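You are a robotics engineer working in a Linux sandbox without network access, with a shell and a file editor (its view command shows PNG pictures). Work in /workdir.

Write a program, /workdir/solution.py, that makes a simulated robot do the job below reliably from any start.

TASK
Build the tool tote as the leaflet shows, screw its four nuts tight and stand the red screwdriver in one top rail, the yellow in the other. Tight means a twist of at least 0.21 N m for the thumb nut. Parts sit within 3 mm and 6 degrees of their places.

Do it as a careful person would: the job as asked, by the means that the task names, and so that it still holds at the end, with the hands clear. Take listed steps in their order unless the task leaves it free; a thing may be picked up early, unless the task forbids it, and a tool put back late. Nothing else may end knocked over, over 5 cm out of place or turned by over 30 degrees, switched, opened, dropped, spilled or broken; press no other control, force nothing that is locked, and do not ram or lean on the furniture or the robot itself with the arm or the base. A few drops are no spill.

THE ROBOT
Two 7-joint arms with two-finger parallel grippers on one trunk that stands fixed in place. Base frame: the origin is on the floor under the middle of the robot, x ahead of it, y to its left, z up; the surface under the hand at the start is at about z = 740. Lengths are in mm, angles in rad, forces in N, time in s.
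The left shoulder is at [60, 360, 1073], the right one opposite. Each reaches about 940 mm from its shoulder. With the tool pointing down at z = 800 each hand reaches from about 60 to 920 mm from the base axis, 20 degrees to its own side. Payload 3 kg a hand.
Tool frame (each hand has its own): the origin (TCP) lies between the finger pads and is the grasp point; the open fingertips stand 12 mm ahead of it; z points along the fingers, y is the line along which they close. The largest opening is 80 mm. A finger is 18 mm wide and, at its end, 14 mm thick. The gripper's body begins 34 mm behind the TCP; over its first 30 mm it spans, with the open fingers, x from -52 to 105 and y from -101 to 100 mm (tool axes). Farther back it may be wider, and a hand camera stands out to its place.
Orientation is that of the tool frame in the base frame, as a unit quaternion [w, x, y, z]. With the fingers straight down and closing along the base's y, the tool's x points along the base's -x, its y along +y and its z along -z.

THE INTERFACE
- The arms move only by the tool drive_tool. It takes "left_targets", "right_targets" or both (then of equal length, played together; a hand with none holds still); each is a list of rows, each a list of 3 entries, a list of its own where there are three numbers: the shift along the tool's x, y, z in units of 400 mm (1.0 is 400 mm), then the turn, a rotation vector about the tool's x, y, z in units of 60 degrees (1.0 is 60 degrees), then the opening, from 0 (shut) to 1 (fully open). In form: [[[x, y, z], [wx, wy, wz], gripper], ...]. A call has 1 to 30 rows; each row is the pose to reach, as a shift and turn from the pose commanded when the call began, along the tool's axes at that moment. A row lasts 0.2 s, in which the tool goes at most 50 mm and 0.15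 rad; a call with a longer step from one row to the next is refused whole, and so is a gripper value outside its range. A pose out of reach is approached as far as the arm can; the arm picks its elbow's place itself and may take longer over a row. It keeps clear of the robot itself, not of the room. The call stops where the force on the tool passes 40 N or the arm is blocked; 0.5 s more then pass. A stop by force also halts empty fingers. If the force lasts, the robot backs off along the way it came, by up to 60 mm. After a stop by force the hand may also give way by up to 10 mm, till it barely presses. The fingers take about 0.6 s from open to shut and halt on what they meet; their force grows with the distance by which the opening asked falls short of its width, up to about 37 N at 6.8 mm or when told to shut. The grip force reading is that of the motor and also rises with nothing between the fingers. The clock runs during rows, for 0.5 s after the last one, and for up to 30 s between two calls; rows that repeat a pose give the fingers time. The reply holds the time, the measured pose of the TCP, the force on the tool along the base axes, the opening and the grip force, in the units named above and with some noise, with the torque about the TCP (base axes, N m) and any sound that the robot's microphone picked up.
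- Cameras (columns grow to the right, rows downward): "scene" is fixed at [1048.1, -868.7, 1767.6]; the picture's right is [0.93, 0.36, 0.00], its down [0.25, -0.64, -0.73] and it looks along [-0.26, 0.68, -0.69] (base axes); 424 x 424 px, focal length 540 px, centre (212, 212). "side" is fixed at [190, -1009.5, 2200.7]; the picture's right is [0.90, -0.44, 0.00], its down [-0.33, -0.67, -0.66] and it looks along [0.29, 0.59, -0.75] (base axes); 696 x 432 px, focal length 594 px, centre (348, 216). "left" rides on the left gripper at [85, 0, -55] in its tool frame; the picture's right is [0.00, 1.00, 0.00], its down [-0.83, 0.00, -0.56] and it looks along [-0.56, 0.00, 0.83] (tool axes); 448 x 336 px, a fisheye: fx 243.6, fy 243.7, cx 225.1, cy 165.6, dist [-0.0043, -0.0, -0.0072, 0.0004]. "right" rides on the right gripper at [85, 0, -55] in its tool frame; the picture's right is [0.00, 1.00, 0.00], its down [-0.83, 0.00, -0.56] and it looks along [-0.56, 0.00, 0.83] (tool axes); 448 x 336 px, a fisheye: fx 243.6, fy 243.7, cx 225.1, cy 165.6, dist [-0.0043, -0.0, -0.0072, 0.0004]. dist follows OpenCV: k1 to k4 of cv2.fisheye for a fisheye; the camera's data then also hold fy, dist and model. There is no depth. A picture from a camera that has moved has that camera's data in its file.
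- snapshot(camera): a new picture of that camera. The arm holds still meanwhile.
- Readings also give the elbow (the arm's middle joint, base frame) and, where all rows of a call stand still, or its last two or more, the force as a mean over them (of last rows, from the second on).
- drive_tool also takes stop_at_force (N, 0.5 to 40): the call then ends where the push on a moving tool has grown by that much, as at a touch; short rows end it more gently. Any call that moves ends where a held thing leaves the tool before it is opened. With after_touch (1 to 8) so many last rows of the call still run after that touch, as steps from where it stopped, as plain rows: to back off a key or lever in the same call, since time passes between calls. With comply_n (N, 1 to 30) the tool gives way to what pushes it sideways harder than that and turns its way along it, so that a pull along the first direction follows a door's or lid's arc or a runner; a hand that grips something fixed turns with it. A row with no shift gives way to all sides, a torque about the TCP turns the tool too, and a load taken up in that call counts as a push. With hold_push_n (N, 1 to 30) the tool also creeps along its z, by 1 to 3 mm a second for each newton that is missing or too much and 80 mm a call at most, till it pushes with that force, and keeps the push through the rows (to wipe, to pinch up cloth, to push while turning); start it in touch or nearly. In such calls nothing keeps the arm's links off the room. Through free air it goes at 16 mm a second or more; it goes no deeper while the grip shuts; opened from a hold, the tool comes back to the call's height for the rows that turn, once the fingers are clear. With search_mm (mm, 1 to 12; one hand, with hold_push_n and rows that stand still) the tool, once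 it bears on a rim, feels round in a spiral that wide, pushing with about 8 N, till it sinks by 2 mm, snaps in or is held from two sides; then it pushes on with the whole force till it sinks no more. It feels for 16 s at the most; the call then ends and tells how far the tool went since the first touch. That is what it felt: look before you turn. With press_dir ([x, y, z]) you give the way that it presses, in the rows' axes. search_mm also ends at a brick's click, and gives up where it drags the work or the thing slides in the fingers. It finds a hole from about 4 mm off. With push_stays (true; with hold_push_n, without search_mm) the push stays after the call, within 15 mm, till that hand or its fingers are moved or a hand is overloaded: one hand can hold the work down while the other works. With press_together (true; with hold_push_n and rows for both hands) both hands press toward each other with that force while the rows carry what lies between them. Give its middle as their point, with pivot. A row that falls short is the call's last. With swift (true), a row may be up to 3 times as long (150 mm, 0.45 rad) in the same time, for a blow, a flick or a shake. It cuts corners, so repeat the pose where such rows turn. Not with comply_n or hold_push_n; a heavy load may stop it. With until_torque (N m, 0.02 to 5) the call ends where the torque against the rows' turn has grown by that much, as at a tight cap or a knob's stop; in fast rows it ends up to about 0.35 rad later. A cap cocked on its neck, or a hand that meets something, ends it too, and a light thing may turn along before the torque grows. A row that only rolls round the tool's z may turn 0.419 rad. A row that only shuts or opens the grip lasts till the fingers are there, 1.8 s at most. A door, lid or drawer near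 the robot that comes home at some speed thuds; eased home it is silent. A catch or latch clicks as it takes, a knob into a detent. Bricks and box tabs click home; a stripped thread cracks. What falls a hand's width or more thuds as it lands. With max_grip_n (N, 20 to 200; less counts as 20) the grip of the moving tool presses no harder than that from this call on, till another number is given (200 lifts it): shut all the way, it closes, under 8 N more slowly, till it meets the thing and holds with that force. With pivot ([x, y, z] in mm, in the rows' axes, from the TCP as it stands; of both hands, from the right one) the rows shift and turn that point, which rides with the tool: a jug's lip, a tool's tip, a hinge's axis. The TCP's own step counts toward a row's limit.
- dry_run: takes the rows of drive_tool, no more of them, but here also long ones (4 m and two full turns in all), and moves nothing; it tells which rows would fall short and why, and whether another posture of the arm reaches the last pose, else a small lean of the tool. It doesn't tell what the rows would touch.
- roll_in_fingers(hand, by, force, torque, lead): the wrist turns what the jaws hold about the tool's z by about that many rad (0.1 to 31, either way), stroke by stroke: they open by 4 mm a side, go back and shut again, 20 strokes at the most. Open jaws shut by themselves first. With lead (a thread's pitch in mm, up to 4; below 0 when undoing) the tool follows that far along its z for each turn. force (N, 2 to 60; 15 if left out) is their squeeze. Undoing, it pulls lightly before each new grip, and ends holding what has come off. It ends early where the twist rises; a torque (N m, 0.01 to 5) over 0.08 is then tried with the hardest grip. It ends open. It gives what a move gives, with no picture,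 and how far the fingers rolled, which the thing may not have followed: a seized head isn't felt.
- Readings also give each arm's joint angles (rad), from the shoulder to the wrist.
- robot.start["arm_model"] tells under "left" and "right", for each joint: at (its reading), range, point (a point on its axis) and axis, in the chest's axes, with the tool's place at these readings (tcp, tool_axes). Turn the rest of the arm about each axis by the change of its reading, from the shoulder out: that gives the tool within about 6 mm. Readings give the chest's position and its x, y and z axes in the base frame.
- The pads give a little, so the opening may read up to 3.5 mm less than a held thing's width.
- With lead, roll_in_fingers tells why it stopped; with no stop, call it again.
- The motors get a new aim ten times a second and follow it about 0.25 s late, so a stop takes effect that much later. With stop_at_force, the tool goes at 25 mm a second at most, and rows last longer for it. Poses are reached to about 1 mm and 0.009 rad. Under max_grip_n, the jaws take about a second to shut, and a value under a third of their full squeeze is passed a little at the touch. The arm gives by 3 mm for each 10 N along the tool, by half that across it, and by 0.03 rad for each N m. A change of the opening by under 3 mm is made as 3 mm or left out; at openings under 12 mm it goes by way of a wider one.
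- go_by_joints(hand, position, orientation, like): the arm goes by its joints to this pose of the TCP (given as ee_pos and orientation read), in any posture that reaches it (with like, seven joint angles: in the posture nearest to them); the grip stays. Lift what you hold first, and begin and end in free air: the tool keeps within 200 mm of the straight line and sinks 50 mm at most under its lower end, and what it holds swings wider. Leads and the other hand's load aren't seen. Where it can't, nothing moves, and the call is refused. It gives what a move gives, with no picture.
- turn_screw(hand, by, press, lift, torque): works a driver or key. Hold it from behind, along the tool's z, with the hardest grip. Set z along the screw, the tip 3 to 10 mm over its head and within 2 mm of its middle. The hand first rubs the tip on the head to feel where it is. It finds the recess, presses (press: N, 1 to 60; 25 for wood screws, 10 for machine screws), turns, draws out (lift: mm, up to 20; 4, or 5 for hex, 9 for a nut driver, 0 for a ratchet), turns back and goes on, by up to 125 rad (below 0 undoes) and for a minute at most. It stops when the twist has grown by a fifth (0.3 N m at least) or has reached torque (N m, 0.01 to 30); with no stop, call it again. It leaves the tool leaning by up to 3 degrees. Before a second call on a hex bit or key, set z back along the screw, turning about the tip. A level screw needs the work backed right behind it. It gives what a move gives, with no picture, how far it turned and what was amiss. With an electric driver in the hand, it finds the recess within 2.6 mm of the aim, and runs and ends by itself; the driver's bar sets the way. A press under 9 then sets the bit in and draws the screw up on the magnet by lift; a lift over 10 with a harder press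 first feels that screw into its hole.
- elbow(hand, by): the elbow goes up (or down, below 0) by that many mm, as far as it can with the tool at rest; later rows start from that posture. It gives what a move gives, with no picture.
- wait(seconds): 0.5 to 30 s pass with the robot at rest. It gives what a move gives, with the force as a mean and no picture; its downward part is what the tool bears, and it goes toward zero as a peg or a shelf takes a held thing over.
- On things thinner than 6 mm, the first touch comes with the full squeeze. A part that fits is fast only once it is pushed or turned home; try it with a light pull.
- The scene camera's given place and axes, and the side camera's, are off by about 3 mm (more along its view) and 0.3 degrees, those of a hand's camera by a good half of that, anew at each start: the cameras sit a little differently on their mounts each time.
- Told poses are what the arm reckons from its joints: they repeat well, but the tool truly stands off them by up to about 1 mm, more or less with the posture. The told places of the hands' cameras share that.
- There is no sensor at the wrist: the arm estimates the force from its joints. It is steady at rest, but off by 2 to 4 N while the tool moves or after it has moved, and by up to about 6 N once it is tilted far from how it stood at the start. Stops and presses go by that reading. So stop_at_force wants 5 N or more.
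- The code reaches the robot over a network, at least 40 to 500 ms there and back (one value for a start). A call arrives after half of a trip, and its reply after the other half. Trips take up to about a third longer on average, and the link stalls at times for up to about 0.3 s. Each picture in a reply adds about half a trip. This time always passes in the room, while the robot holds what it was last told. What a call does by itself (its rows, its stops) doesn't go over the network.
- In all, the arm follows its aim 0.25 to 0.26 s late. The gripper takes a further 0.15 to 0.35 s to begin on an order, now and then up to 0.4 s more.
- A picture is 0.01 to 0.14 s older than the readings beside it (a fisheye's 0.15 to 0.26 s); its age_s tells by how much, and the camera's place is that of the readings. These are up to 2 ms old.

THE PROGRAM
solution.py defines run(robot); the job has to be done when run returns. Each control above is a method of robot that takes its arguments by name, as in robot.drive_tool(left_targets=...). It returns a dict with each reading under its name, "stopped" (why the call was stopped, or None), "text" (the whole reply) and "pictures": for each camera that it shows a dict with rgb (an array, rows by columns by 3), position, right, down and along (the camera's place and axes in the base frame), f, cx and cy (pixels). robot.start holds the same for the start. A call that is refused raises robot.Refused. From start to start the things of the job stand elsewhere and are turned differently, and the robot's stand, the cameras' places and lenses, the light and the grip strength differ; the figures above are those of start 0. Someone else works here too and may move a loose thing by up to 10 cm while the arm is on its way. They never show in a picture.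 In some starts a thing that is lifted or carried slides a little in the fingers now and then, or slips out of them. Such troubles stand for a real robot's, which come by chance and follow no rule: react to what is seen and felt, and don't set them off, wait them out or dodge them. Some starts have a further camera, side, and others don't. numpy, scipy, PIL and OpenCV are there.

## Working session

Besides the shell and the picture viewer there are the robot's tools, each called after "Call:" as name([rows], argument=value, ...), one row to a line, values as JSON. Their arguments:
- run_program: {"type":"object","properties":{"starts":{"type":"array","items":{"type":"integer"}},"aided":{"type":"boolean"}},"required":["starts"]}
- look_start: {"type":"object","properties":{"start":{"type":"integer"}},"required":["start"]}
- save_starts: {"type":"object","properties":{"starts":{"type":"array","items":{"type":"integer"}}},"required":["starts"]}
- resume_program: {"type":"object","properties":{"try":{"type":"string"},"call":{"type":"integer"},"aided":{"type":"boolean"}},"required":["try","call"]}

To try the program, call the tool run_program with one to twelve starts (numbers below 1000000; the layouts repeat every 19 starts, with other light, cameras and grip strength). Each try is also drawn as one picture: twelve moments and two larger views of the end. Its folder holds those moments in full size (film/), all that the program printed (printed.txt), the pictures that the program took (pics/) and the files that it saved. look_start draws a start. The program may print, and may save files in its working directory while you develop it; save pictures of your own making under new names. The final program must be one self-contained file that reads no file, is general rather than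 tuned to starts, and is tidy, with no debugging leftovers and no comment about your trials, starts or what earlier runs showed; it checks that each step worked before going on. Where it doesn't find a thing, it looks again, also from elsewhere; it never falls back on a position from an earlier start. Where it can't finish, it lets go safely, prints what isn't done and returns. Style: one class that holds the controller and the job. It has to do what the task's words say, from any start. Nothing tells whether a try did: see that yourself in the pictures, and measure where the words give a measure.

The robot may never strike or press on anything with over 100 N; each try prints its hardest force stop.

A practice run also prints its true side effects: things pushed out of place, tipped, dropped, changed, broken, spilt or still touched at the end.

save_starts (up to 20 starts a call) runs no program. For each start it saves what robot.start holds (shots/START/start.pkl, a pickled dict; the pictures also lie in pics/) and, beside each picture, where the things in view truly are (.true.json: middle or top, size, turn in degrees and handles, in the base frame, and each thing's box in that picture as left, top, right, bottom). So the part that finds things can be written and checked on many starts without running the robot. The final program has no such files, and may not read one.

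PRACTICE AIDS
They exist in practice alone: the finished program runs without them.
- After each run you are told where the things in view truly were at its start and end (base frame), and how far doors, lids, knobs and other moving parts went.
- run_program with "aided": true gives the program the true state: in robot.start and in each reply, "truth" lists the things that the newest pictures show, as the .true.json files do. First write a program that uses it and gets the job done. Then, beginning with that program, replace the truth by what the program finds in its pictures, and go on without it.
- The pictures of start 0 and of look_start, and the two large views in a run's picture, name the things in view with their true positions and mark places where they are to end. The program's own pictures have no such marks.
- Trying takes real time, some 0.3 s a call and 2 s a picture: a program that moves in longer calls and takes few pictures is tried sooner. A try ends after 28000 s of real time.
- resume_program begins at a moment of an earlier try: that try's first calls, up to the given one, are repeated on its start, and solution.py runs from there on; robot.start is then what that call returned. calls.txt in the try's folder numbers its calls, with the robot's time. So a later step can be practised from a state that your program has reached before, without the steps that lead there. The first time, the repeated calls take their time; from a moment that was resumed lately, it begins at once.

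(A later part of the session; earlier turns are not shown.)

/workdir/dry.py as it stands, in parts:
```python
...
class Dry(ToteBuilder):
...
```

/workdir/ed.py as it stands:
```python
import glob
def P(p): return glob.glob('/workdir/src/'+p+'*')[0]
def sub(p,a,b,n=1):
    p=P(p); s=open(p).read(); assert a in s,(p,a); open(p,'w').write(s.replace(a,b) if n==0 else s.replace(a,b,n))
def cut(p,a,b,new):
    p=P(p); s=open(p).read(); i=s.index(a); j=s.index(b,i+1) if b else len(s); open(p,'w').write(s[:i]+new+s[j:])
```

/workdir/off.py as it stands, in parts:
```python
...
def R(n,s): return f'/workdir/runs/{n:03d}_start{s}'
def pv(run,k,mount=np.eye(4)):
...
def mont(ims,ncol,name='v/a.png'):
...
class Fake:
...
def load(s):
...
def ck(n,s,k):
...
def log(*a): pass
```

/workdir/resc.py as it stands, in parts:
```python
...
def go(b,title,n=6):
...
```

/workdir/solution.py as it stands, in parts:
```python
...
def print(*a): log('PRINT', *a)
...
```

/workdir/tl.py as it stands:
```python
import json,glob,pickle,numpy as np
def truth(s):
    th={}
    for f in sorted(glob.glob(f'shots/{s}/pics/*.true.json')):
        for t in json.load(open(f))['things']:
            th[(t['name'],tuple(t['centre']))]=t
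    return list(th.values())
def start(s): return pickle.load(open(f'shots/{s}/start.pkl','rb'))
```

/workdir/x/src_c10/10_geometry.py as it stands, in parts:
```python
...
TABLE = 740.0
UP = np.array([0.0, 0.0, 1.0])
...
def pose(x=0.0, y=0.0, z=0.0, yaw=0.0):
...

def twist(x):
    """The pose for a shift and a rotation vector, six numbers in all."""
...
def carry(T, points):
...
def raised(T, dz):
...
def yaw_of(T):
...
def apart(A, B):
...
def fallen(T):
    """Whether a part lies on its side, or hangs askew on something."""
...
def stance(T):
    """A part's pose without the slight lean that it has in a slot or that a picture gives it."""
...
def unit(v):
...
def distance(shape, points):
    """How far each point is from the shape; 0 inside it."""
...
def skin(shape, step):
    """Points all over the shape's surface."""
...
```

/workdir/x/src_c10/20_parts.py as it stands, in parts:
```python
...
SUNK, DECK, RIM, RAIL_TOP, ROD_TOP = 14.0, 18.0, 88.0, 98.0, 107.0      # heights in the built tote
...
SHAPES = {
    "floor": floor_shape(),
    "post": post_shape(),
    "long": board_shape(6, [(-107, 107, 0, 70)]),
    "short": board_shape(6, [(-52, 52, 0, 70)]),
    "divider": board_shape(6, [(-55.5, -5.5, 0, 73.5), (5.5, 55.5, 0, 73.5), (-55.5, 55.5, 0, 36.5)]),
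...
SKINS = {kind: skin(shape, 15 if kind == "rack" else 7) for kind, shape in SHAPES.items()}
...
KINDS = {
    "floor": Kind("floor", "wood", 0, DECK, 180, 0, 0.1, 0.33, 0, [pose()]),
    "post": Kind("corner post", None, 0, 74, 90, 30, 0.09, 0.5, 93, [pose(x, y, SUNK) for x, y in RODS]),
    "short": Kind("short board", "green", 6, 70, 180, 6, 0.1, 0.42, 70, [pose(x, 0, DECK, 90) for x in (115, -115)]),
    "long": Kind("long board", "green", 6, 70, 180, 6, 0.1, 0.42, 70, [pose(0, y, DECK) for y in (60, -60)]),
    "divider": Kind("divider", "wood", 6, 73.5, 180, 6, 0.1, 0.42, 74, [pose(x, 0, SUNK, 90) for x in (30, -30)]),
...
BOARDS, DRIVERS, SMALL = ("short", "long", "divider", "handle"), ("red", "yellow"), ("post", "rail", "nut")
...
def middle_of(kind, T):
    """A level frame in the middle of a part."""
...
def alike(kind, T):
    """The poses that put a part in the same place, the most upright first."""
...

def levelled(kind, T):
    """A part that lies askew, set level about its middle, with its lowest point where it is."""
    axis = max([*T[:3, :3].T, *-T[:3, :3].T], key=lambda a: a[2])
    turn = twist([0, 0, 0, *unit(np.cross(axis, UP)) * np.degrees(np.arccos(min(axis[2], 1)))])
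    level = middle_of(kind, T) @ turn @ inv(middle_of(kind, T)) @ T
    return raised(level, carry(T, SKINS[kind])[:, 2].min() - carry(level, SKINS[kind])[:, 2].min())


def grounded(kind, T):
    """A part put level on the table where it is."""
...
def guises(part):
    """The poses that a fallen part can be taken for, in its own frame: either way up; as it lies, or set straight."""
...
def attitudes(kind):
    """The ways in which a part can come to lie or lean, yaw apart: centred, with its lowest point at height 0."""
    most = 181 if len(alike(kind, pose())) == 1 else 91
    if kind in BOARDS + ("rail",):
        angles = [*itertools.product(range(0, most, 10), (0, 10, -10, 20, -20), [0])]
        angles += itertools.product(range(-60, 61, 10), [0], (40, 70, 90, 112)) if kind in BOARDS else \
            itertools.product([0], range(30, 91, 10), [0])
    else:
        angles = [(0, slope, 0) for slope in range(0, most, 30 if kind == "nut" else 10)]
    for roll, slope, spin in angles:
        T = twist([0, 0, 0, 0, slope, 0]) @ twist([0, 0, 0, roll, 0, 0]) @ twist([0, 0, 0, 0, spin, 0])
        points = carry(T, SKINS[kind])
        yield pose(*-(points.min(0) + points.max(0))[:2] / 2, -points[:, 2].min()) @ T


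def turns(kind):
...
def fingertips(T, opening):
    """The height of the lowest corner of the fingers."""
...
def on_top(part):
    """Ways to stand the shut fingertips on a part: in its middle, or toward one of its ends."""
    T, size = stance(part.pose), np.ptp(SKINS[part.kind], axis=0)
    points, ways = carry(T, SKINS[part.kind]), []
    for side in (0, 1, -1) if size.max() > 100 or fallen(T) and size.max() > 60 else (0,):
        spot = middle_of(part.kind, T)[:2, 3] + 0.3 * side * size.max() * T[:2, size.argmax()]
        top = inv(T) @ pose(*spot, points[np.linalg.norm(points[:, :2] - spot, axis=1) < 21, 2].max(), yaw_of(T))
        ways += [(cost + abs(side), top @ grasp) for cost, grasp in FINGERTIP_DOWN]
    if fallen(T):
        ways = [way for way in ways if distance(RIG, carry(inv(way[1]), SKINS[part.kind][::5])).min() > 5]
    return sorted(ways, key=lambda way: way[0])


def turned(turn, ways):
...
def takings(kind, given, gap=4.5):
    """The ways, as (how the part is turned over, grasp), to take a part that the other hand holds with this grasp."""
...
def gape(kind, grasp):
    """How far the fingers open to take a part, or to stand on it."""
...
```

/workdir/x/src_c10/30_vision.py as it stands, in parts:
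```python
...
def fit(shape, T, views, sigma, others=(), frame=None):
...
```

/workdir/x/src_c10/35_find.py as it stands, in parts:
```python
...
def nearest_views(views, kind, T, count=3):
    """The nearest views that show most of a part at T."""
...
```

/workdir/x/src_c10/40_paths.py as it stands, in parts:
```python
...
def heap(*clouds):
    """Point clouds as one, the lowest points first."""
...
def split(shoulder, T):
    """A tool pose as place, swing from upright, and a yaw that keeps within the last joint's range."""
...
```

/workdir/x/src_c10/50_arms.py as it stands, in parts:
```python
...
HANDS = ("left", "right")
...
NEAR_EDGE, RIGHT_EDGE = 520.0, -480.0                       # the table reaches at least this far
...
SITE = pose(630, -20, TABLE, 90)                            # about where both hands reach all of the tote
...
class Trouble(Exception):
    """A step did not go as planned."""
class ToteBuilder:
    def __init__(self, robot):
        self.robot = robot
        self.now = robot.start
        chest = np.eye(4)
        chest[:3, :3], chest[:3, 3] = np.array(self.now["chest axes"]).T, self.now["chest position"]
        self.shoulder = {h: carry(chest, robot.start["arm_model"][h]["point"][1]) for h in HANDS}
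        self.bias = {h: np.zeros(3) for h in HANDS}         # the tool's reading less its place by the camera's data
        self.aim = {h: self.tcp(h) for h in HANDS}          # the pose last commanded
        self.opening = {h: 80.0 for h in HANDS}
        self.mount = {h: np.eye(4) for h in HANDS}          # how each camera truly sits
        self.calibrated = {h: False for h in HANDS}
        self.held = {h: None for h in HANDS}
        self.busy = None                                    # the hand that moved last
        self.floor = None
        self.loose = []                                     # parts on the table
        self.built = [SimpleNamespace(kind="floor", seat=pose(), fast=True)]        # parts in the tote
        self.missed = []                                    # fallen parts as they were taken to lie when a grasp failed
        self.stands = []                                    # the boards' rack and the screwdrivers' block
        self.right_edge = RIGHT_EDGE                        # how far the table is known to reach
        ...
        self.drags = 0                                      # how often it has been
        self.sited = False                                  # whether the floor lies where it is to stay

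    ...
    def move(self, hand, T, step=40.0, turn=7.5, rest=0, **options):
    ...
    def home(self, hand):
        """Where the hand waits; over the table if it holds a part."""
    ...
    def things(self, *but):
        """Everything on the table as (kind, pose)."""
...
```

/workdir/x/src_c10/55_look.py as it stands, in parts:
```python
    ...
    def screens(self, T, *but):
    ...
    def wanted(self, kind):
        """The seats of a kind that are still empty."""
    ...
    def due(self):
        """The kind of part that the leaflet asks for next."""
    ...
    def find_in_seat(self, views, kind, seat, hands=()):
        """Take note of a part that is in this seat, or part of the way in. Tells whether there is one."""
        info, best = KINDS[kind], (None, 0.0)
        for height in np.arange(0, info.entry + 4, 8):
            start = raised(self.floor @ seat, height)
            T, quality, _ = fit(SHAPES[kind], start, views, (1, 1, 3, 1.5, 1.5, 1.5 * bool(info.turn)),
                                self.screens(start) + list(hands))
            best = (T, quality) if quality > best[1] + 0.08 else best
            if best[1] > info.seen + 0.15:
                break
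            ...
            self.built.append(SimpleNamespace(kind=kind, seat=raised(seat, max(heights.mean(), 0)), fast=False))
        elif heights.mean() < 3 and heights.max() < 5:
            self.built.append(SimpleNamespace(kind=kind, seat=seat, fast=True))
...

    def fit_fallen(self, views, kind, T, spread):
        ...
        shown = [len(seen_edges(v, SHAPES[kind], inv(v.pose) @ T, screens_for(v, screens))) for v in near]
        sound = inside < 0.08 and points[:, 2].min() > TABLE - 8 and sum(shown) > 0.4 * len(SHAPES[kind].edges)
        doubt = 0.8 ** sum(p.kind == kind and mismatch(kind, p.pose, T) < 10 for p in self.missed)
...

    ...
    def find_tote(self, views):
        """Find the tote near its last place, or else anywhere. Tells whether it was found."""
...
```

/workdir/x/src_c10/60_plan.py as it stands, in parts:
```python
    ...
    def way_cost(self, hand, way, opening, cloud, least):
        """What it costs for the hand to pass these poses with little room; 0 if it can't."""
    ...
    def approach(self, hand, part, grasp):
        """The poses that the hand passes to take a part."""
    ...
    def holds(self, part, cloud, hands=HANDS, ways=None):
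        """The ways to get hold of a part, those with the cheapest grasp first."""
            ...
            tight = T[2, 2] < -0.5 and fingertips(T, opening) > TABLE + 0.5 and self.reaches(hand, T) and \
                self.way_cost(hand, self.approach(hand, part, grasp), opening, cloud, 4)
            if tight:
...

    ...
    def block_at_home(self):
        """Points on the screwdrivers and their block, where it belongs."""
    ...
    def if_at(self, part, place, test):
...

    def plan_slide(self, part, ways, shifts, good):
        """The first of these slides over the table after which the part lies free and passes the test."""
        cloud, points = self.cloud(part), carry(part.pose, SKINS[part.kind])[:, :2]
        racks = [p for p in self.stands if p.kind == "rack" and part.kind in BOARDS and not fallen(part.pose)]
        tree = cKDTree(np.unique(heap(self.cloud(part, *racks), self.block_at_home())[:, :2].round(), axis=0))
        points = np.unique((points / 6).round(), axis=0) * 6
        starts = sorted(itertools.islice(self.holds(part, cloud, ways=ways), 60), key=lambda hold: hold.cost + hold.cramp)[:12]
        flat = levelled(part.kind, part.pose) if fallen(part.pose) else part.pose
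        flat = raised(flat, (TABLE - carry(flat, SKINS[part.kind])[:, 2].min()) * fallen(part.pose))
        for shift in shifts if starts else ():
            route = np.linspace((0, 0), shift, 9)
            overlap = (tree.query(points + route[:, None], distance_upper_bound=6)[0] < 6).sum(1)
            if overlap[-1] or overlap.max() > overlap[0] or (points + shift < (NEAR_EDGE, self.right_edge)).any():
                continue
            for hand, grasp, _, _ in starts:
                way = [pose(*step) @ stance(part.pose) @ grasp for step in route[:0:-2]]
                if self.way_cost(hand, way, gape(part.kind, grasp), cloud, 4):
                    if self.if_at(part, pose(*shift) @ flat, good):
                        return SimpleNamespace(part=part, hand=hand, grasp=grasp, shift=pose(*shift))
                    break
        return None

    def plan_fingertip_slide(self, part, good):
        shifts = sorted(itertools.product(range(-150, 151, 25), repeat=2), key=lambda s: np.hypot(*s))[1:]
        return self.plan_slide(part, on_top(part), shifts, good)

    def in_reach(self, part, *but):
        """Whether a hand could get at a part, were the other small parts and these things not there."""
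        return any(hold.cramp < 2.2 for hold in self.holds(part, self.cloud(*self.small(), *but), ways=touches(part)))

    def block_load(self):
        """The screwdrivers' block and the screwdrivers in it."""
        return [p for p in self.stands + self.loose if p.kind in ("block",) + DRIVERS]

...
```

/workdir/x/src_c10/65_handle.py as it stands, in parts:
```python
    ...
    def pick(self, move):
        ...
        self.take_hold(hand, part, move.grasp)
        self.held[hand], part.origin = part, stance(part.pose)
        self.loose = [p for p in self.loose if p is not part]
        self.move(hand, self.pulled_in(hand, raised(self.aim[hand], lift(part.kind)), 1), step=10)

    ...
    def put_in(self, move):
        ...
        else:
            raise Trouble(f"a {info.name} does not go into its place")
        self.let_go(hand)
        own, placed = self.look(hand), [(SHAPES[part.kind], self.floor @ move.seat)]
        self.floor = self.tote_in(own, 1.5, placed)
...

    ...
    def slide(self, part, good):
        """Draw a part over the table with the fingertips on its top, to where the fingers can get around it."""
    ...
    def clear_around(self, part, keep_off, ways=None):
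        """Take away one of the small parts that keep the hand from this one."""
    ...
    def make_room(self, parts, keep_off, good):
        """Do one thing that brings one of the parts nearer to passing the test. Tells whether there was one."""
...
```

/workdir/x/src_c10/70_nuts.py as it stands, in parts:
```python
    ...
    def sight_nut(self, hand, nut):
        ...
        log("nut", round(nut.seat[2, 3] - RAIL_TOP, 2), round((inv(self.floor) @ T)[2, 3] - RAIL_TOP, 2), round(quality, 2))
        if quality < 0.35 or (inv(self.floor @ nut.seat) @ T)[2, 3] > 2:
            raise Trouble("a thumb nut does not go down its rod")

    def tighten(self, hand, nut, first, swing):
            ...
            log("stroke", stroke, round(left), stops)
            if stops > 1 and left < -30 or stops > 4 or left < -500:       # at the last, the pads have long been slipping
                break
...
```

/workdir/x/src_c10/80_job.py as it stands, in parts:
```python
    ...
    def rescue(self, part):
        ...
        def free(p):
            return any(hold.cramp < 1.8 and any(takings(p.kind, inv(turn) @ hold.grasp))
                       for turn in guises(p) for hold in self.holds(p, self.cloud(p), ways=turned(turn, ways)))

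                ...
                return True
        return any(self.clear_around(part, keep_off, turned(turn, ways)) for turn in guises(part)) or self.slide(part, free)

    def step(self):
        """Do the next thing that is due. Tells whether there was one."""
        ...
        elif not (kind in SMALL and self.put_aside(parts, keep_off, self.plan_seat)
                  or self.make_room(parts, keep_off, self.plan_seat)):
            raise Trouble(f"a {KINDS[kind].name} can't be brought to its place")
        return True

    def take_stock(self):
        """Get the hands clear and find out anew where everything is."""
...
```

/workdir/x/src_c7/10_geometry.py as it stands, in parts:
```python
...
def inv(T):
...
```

```bash
cd /workdir && cat > t.py <<'EOF'
from ed import *
# 1 nut sight
sub('70','''        if quality < 0.35 or (inv(self.floor @ nut.seat) @ T)[2, 3] > 2:''','''        least = 0.35 if self.opening[hand] else 0.15        # between the shut black pads little of it shows
        if quality < least or (inv(self.floor @ nut.seat) @ T)[2, 3] > 2:''')
sub('70','left < -500:','left < -700:')
# 2 seat yaw
sub('55','''            start = raised(self.floor @ seat, height)
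            T, quality, _ = fit(SHAPES[kind], start, views, (1, 1, 3, 1.5, 1.5, 1.5 * bool(info.turn)),
                                self.screens(start) + list(hands))
            best = (T, quality) if quality > best[1] + 0.08 else best
''','''            for yaw in (0, 20, -20, 45) if kind == "post" else (0,):
                start = self.floor @ seat @ pose(z=height, yaw=yaw)
                T, quality, _ = fit(SHAPES[kind], start, views, (1, 1, 3, 1.5, 1.5, 1.5 * bool(info.turn) + 3 * bool(yaw)),
                                    self.screens(start) + list(hands))
                best = (T, quality) if quality > best[1] + 0.08 else best
''')
sub('55','''        elif heights.mean() < 3 and heights.max() < 5:''','''        elif heights.mean() < 3 and heights.max() < 5 and abs(yaw_of(inv(self.floor @ seat) @ best[0])) < 4.5:''')
# 3 margin
sub('50','''        self.sited = False ''','''        self.margin = 4.0                                   # the least room that a hand needs to take a part
        self.sited = False ''')
sub('60','self.approach(hand, part, grasp), opening, cloud, 4)','self.approach(hand, part, grasp), opening, cloud, self.margin)')
sub('80','''                  or self.make_room(parts, keep_off, self.plan_seat)):
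            raise Trouble(f"a {KINDS[kind].name} can't be brought to its place")
''','''                  or self.make_room(parts, keep_off, self.plan_seat)):
            if self.margin < 2:
                raise Trouble(f"a {KINDS[kind].name} can't be brought to its place")
            self.margin = 1.0
''')
sub('65','''        self.held[hand], part.origin = part, stance(part.pose)
''','''        self.held[hand], part.origin, self.margin = part, stance(part.pose), 4.0
''')
# 4 slides
sub('20','''def levelled(kind, T):''','''def buried(kind, T, others):
    """The share of a part at T that is well inside the other (shape, pose) pairs."""
    points = carry(T, SKINS[kind])
    core = points + 3.5 * unit(points.mean(0) - points) + 2.5 * UP
    return sum((distance(shape, carry(inv(P), core)) == 0).mean() for shape, P in others)


def levelled(kind, T):''')
sub('55','''        points = carry(T, SKINS[kind])
        core = points + 3.5 * unit(points.mean(0) - points) + 2.5 * UP
        inside = sum((distance(shape, carry(inv(P), core)) == 0).mean() for shape, P in screens)
''','')
sub('55','''        sound = inside < 0.08 and points[:, 2].min() > TABLE - 8 and sum(shown) > 0.4 * len(SHAPES[kind].edges)''',
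'''        sound = buried(kind, T, screens) < 0.08 and carry(T, SKINS[kind])[:, 2].min() > TABLE - 8 and \\
            sum(shown) > 0.4 * len(SHAPES[kind].edges)''')
cut('60','    def plan_slide(','    def in_reach(','''    def plan_slide(self, part, ways, shifts, good):
        """The first of these slides after which the part lies free and passes the test. It may slide off the rack or the floor."""
        cloud, points, down = self.cloud(part), carry(part.pose, SKINS[part.kind])[:, :2], fallen(part.pose)
        bases = [p for p in self.stands + self.built if p.kind == "rack" and (down or part.kind in BOARDS) or down and p.kind == "floor"]
        under = [(SHAPES[p.kind], self.floor if p.kind == "floor" else p.pose) for p in bases if down]
        beside, everything = (cKDTree(np.unique(heap(self.cloud(part, *but), self.block_at_home())[:, :2].round(), axis=0))
                              for but in (bases, [] if down else bases))
        points = np.unique((points / 6).round(), axis=0) * 6
        starts = sorted(itertools.islice(self.holds(part, cloud, ways=ways), 60), key=lambda hold: hold.cost + hold.cramp)[:12]
        end, sunk = grounded(part.kind, part.pose) if down else part.pose, buried(part.kind, part.pose, under)
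        for shift in shifts if starts else ():
            route = np.linspace((0, 0), shift, 9)
            if everything.query(points + shift)[0].min() < 6 or (points + shift < (NEAR_EDGE, self.right_edge)).any():
                continue
            overlap = (beside.query(points + route[:, None], distance_upper_bound=6)[0] < 6).sum(1)
            if overlap.max() > overlap[0] or any(buried(part.kind, pose(*step) @ part.pose, under) > sunk + 0.01 for step in route):
                continue
            for hand, grasp, _, _ in starts:
                way = [pose(*step) @ stance(part.pose) @ grasp for step in route[:0:-2]]
                if self.way_cost(hand, way, gape(part.kind, grasp), cloud, self.margin):
                    if self.if_at(part, pose(*shift) @ end, good):
                        return SimpleNamespace(part=part, hand=hand, grasp=grasp, shift=pose(*shift))
                    break
        return None

    def plan_fingertip_slide(self, part, good):
        """A slide by the fingertips. A part that has fallen may have far to go, and along the ribs of the rack."""
        racks = [p.pose for p in self.stands if p.kind == "rack" and fallen(part.pose)]
        steps, axes = (range(-300, 301, 25), racks[0][:2, :2]) if racks else (range(-150, 151, 25), np.eye(2))
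        shifts = sorted(itertools.product(steps, repeat=2), key=lambda s: np.hypot(*s))[1:]
        return self.plan_slide(part, on_top(part), shifts @ axes.T, good)

''')
EOF
python t.py; cat > t2.py <<'EOF'
import os; os.environ['OMP_NUM_THREADS']=os.environ['OPENBLAS_NUM_THREADS']='1'
import off
realfit=off.fit
from resc import *
def dryck(run,s,k):
    c=ck(run,s,k); b=Dry(Fake(start(s%19))); b.__dict__.update(c.__dict__); b.held={h:None for h in HANDS}; b.aim={h:b.home(h) for h in HANDS}; return b
go(dryck(24,84,17),'84'); go(dryck(24,90,37),'90')
off.fit=realfit; off.log=print
b=ck(24,93,0); vs=[pv(R(24,93),k) for k in range(26,42)]
import re
L=open(R(24,93)+'/log.txt').read().split('\n')[97:133]
vs=[pv(R(24,93),int(m.group(1)),b.mount[m.group(2)]) for l in L for m in [re.match(r'  #\d+ pic (\d+) (\w+)',l)] if m]
b.find_tote(vs); b.loose=[]
for seat in b.wanted('post'): b.find_in_seat(nearest_views(vs,'post',b.floor@seat),'post',seat)
print(len(b.built),len(b.loose))
EOF
python t2.py
```

```text
84 slide-diL200 diL>/90 HANDOVER <8>  [cpu 1]
90 slide-nu00 nuR>  [cpu 487]
tote again [ 0.13  0.76  0.    0.    0.   -0.  ] 0.75
seated post [ 2.05 -0.68 -2.42  1.94  0.67 -0.57] 0.28
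seated post [-0.54  0.09 -3.12 -0.01  0.32 -0.18] 0.24
seated post [-1.33  0.41  2.72 -1.98 -1.91  3.08] 0.18
seated post [ 0.2   0.79  2.05  0.23 -0.08 -6.79] 0.69
1 1
```

```bash
cd /workdir && cat > t.py <<'EOF'
from ed import *
sub('80','''            return any(hold.cramp < 1.8 and any(takings(p.kind, inv(turn) @ hold.grasp))
''','''            return any(hold.cramp < 1.8 and ((inv(turn) @ hold.grasp)[2, 2] < -0.8 or any(takings(p.kind, inv(turn) @ hold.grasp)))
''')
sub('80','''        return any(self.clear_around(part, keep_off, turned(turn, ways)) for turn in guises(part)) or self.slide(part, free)''',
'''        low = carry(part.pose, SKINS[part.kind])[:, 2].min() < TABLE + 30       # else a slide would make it fall again
        return any(self.clear_around(part, keep_off, turned(turn, ways)) for turn in guises(part)) or \\
            (low or self.margin < 2) and self.slide(part, free)''')
EOF
python t.py; cat >> t2.py <<'EOF'
print([ (np.round(t['centre']).tolist(),t['yaw'],t['tilt']) for t in vs[12].truth+vs[11].truth if 'post' in t['name'] and t['centre'][2]>785], yaw_of(b.floor))
EOF
python t2.py | grep -v "^seated"
```

```text
84 slide-diL200 diL>/90 HANDOVER <8>  [cpu 1]
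90 nuR>  [cpu 21]
tote again [ 0.13  0.76  0.    0.    0.   -0.  ] 0.75
1 1
[([605.0, 66.0, 795.0], 174.0, 0), ([605.0, 66.0, 795.0], 174.0, 0)] -178.9528339034036
```

```bash
cd /workdir && cat > t.py <<'EOF'
from ed import *
sub('55','''        elif heights.mean() < 3 and heights.max() < 5 and abs(yaw_of(inv(self.floor @ seat) @ best[0])) < 4.5:''',
'''        elif heights.mean() < 3 and heights.max() < 5 and (seat[2, 3] > SUNK or apart(seat, self.felt_home) < 10):''')
sub('55','''        """Take note of a part that is in this seat, or part of the way in. Tells whether there is one."""''',
'''        """Take note of a part that is in this seat, or part of the way in. Tells whether there is one.

        The floor's recesses are too shallow to judge by eye: a part counts as in one only if it was felt to go home.
        """''')
sub('50','''        self.missed = [] ''','''        self.felt_home = pose(np.inf)                       # the seat into which a part was last felt to go
        self.missed = [] ''')
sub('65','''            raise Trouble(f"a {info.name} does not go into its place")
''','''            raise Trouble(f"a {info.name} does not go into its place")
        self.felt_home = move.seat
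''')
sub('80','''        low = carry(part.pose, SKINS[part.kind])[:, 2].min() < TABLE + 30       # else a slide would make it fall again
        return any(self.clear_around(part, keep_off, turned(turn, ways)) for turn in guises(part)) or \\
            (low or self.margin < 2) and self.slide(part, free)''',
'''        return any(self.clear_around(part, keep_off, turned(turn, ways)) for turn in guises(part)) or self.slide(part, free)''')
sub('60','''        bases = [p for p in self.stands + self.built if''','''        if carry(part.pose, SKINS[part.kind])[:, 2].min() > TABLE + (30 if down else 10):
            return None
        bases = [p for p in self.stands + self.built if''')
EOF
python t.py; cat > t2.py <<'EOF'
# dry: parts standing in their seats, and boards leaning on the rack's ribs
import os; os.environ['OMP_NUM_THREADS']=os.environ['OPENBLAS_NUM_THREADS']='1'
from resc import *
import copy
def world(n,until):
    b=Dry(Fake(start(n))); b.floor,b.loose,b.stands=pickle.load(open(f'x/w{n}.pkl','rb')); b.right_edge=min(b.right_edge,b.cloud()[:,1].min()); b.notes=set(); b.rows=b.calls=0; b.story=[]
    while True:
        if b.due() in until and (b.sited or b.due()=='post'): yield b
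        if b.due()=='nut': return
        b.step()
def clone(b):
    c=copy.copy(b); c.__dict__.update(copy.deepcopy({k:v for k,v in b.__dict__.items() if k not in('robot','now')})); return c
def rest(kind,T,others):
    z=TABLE+120
    for dz in (8,2,.5):
        while True:
            P=raised(T,z-dz-carry(T,SKINS[kind])[:,2].min()); pts=carry(P,FINE[kind])
            if pts[:,2].min()<TABLE or any((distance(s,carry(inv(Q),pts))==0).any() for s,Q in others): break
            z-=dz
    return raised(T,z-carry(T,SKINS[kind])[:,2].min())
FINE={k:skin(SHAPES[k],4) for k in BOARDS}
def settle(kind,T,others,rng):
    mid=SKINS[kind].mean(0); best=rest(kind,T,others)
    for i in range(70):
        c=pose(*carry(best,mid)); s=12*(1-i/75)
        P=rest(kind,pose(*rng.normal(size=2)*s/5)@c@twist([0,0,0,*rng.normal(size=2)*s,rng.normal()*s/4])@inv(c)@best,others)
        if carry(P,mid)[2]<carry(best,mid)[2]: best=P
    return best
if __name__=='__main__':
  n=int(sys.argv[2]); rng=np.random.default_rng(n); ims=[]
  if sys.argv[1]=='seat':
    for b in world(n,('post','divider','handle','short','long','rail')):
        c=clone(b); k=c.due(); p=[p for p in c.loose if p.kind==k][0]; p.pose=raised(c.floor@c.wanted(k)[0],2); c.story=[]
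        try:
            for i in range(3):
                c.step()
                if not any(q is p for q in c.loose): break
        except Trouble as e: c.story.append(str(e))
        print(k,c.story,end=' | ',flush=True)
  else:
    for b in world(n,BOARDS):
        for rep in range(2):
            c=clone(b); k=c.due(); m=min(filter(None,map(c.plan_seat,[p for p in c.loose if p.kind==k])),default=None,key=lambda m:m.cost+apart(m.part.pose,SITE)/200)
            if not m: continue
            p=m.part; s=rng.uniform()**1.5*.8; at=p.pose[:2,3]*(1-s)+c.floor[:2,3]*s+rng.normal(size=2)*20
            T=pose(*at,TABLE,yaw_of(p.pose)+s*rng.normal()*40)@twist([0,0,0,rng.choice([-1,1])*rng.uniform(60,90),0,0])
            p.pose=alike(k,settle(k,T,[(SHAPES[q],P) for q,P in c.things(p) if apart(P,T)<330],rng))[0]
            ims.append(go(c,f'{n} {k} lean{np.degrees(np.arcsin(abs(p.pose[2,1]))):.0f} z{carry(p.pose,SKINS[k])[:,2].min()-TABLE:.0f}',5))
            pickle.dump(None,open('/dev/null','wb'))
    mont(ims,3,f'v/rb{n}.png')
EOF
cp t2.py rs3.py; (timeout 560 python rs3.py seat 1 > x/o1 2>&1; timeout 400 python rs3.py rack 1 >> x/o1 2>&1) & timeout 560 python rs3.py rack 8 > x/o2 2>&1; wait; cat x/o1 x/o2 | cut -c1-900
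```

```text
post ['poR', 'poR', 'poL'] | post ['poR', 'poL'] | post ['poL'] | post ['poL'] | post ['poL'] | post ['poL'] | post ['poL'] | post ['poL'] | short ['shL', '<0>'] | long ['loR', '<15>'] | long ['loR', '<15>'] | long ['loR', '<15>'] | divider ['diL', '<0>'] | divider ['diR', '<0>'] | handle ['haR', '<30>'] | rail ['raR', 'raL'] | rail ['raL'] | 1 short lean76 z66 shL>/90 HANDOVER <0>  [cpu 0]
1 short lean89 z0 slide-shL50 shL>/90 HANDOVER <0>  [cpu 4]
1 long lean72 z8 loL>/90 HANDOVER <15>  [cpu 1]
1 long lean12 z6 loL>/30 HANDOVER <15>  [cpu 1]
1 long lean65 z23 loL>/90 HANDOVER <15>  [cpu 1]
1 long lean89 z21 loL>/90 HANDOVER <15>  [cpu 0]
1 divider lean48 z18 diL>/95 HANDOVER <0>  [cpu 1]
1 divider lean45 z0 diL>/90 HANDOVER <0>  [cpu 0]
1 divider lean66 z10 slide-diL125 diL>/90 HANDOVER <0>  [cpu 1]
1 divider lean78 z16 slide-diL175 diL>/90 HANDOVER <0>  [cpu 1]
1 handle lean89 z0 slide-ha00 slide-ha00 TROUBLE a handle board can't be brought to its place LEFT [cpu 10]
1 handle lean88 z20 haL>/90 HANDOVER <30>  [cpu 1]
8 short lean89 z0 slide-sh00 slide-sh00 TROUBLE a short board can't be brought to its place LEFT [cpu 1]
8 short lean44 z18 shL>/90 HANDOVER <5>  [cpu 1]
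8 long lean50 z8 loL>/76 HANDOVER <25>  [cpu 1]
8 long lean48 z0 loL>/90 HANDOVER <25>  [cpu 0]
8 long lean89 z22 slide-loL226 loL>/90 HANDOVER <25>  [cpu 3]
8 long lean13 z6 loR> <25>  [cpu 0]
8 divider lean1 z0 diL>/135 HANDOVER <5>  [cpu 1]
8 divider lean51 z22 diL>/90 HANDOVER <5>  [cpu 1]
8 divider lean89 z88 diL>/90 HANDOVER <5>  [cpu 1]
8 divider lean87 z22 diL>/90 HANDOVER <5>  [cpu 0]
8 handle lean89 z22 slide-haL300 haL>/90 HANDOVER <25>  [cpu 4]
8 handle lean86 z17 haL>/90 HANDOVER <40>  [cpu 1]
```

```bash
cd /workdir && python -c "
import cv2,numpy as np
a=cv2.imread('v/rb1.png'); b=cv2.imread('v/rb8.png'); h,w=a.shape[0]//4,a.shape[1]//3
cv2.imwrite('v/a.png',cv2.resize(np.hstack([a[3*h:,w:2*w],b[:h,:w]]),None,fx=1.4,fy=1.4))"
```

```text
(no output)
```

View /workdir/v/a.png

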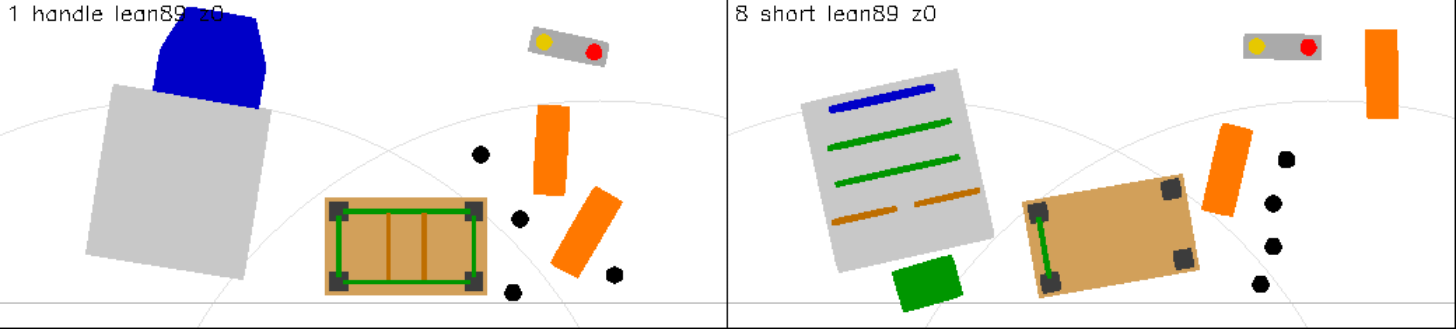

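```bash
cd /workdir && cat > t.py <<'EOF'
from ed import *
cut('20','''    for side in (0, 1, -1) if size.max() > 100''','''        top = inv(T)''','''    offsets = [0.3 * side * size[axis] * T[:2, axis] for axis in np.flatnonzero(size > (60 if fallen(T) else 100)) for side in (1, -1)]
    for offset in [np.zeros(2)] + offsets:
        spot = middle_of(part.kind, T)[:2, 3] + offset
''')
sub('20','ways += [(cost + abs(side), top @ grasp)','ways += [(cost + offset.any(), top @ grasp)')
sub('60','''            if everything.query(points + shift)[0].min() < 6 or (points + shift < (NEAR_EDGE, self.right_edge)).any():''',
'''            if everything.query(points + shift)[0].min() < 6 or (borne + shift < (NEAR_EDGE, self.right_edge)).any():''')
sub('60','''        starts = sorted(itertools.islice(self.holds(part, cloud, ways=ways), 60)''','''        borne = (points + points.mean(0)) / 2 if down else points          # what has to stay over the table
        starts = sorted(itertools.islice(self.holds(part, cloud, ways=ways), 60)''')
EOF
python t.py; (timeout 280 python rs3.py rack 3 > x/o1 2>&1; timeout 280 python rs3.py rack 13 >> x/o1 2>&1) & (timeout 280 python rs3.py rack 8 > x/o2 2>&1;  timeout 280 python rs3.py rack 17 >> x/o2 2>&1); wait; cat x/o1 x/o2 | cut -c1-200 | grep -vE "z[0-9-]+ ..[LR]>/?[0-9]* (HANDOVER )?<[0-9]+>  \[cpu .\]"; cat x/o1 x/o2 | wc -l
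```

```text
3 long lean89 z22 slide-loL226 loL>/90 HANDOVER <15>  [cpu 4]
3 divider lean78 z16 slide-diL275 diL>/90 HANDOVER <0>  [cpu 1]
3 divider lean87 z0 slide-diL103 diL>/90 HANDOVER <0>  [cpu 2]
3 divider lean64 z7 slide-diL275 diL>/90 HANDOVER <0>  [cpu 1]
3 handle lean81 z0 slide-ha00 slide-ha00 TROUBLE a handle board can't be brought to its place LEFT [cpu 10]
13 long lean1 z18 loR <15>  [cpu 0]
13 divider lean90 z22 slide-diL150 diL>/90 HANDOVER <0>  [cpu 1]
13 divider lean90 z22 slide-diL200 diL>/90 HANDOVER <0>  [cpu 1]
13 handle lean79 z0 slide-ha00 slide-ha00 TROUBLE a handle board can't be brought to its place LEFT [cpu 12]
8 short lean89 z0 slide-shL103 shL>/90 HANDOVER <5>  [cpu 2]
8 long lean89 z22 slide-loL225 loL>/90 HANDOVER <25>  [cpu 3]
8 handle lean89 z22 slide-haL300 haL>/90 HANDOVER <25>  [cpu 4]
17 short lean89 z22 slide-shL150 shL>/90 HANDOVER <5>  [cpu 2]
17 long lean89 z22 slide-loL275 loL>/90 HANDOVER <5>  [cpu 4]
17 long lean77 z14 slide-loL200 loL>/90 HANDOVER <5>  [cpu 4]
17 divider lean90 z22 slide-di00 diL <5> slide-diL300 diL>/90 HANDOVER <5>  [cpu 2]
17 handle lean87 z0 slide-ha00 slide-ha00 TROUBLE a handle board can't be brought to its place LEFT [cpu 17]
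17 handle lean78 z0 slide-ha00 slide-ha00 TROUBLE a handle board can't be brought to its place LEFT [cpu 12]
48
```

```bash
cd /workdir && ls && cat mk.sh && cat dry.sh && wc -l src/* && cat x/full.txt && cat src/dev.txt
```

```text
__pycache__
ba.py
base.txt
bt.sh
cam.py
chk.py
cl.sh
dry.py
dry.sh
ed.py
ev.py
fall.py
fuzz.py
fz.sh
iv.py
lg.sh
mk.sh
mkset.py
off.py
pics
rect.py
resc.py
resc2.py
rs.py
rs2.py
rs3.py
runs
sh.py
shots
solution.py
src
start0
steps.py
t.py
t2.py
tl.py
tl.sh
tr.sh
v
w.py
x
#!/bin/bash
# mk.sh [tail]  -> dev build with src/dev.txt + tail ; mk.sh final -> clean build
cd /workdir
if [ "$1" = final ]; then cat src/*.py > solution.py; else cat src/*.py src/dev.txt $1 > solution.py; fi
python -m py_compile solution.py && wc -l solution.py
export OMP_NUM_THREADS=1 OPENBLAS_NUM_THREADS=1
cd /workdir; python dry.py 0 1 2 3 4 5 6 7 8 9 > x/o1 2>&1 & 
python dry.py 10 11 12 13 14 15 16 17 18 > x/o2 2>&1; wait; cat x/o1 x/o2
   201 src/10_geometry.py
   343 src/20_parts.py
   202 src/30_vision.py
   227 src/35_find.py
    88 src/40_paths.py
   223 src/50_arms.py
   363 src/55_look.py
   260 src/60_plan.py
   293 src/65_handle.py
    91 src/70_nuts.py
   167 src/80_job.py
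    25 src/dev.txt
  2483 total
STATE = None
CK = [0]
def checkpoint(b):
    i = CK[0]; CK[0] += 1
    pickle.dump((b.robot.n, {k: v for k, v in b.__dict__.items() if k not in ('robot', 'now', 'take_stock')}), open(f'ck{i:02d}.pkl', 'wb'))
    log(f"== ck{i} call {b.robot.n} t={b.robot.last['time_s']} built {len(b.built) - 1} cpu {time.process_time():.0f}")
def begin(robot):
    robot = Spy(robot)
    if STATE:
        import base64
        robot.n, d = pickle.loads(base64.b64decode(STATE)); b = ToteBuilder.__new__(ToteBuilder); b.__dict__.update(d); b.robot = robot; b.now = robot.r.wait(seconds=0.5); robot.n += 1; robot.last = b.now
        b.take_stock = lambda: b.__dict__.pop('take_stock')
        return b
    return ToteBuilder(robot)
def print(*a): log('PRINT', *a)
def run(robot):
    try: begin(robot).build()
    except Exception: log('CRASH', traceback.format_exc()[-900:])


# ======================================================================= dev
import builtins, pickle, time, traceback
np.set_printoptions(precision=2, suppress=True, linewidth=200)
LOG = open('log.txt', 'w')
def log(*a): builtins.print(*a, file=LOG, flush=True)
class Spy:
    def __init__(s, robot): s.r = robot; s.start = robot.start; s.Refused = robot.Refused; s.n = 0; s.last = robot.start; s.truth = {}; s.k = 0
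    def __getattr__(s, name):
        def call(**kw):
            r = getattr(s.r, name)(**kw); s.n += 1
            if name == 'snapshot':
                cam = kw['camera']
                pickle.dump((r['pictures'][cam], cam, {k: v for k, v in s.last.items() if k not in ('pictures', 'arm_model')}, r.get('truth')), open(f'p{s.k:03d}.pkl', 'wb'))
                log(f'  #{s.n} pic {s.k} {cam}'); s.k += 1; s.shot = r
                return r
            if name == 'dry_run': return r
            s.last = r
            h = kw.get('hand') or ('left' if 'left_targets' in kw else 'right')
            extra = [l for l in r['text'].split('\n') if not l.startswith(('left', 'right', 'time_s', 'chest', 'truth')) or ' hand ' in l]
            o = {k: (len(v) if k.endswith('targets') else v) for k, v in kw.items() if k != 'hand'}
            log(f"  #{s.n} t={r['time_s']} {name[:5]} {h[0]} {list(o.values())} p={r[h+'_ee_pos']} F={r[h+'_wrist_force']} T={r[h+'_torque']} w={r[h+'_gripper_width']} g={r[h+'_grip_force']}", r['stopped'] or '', *extra)
            return r
        return call
```

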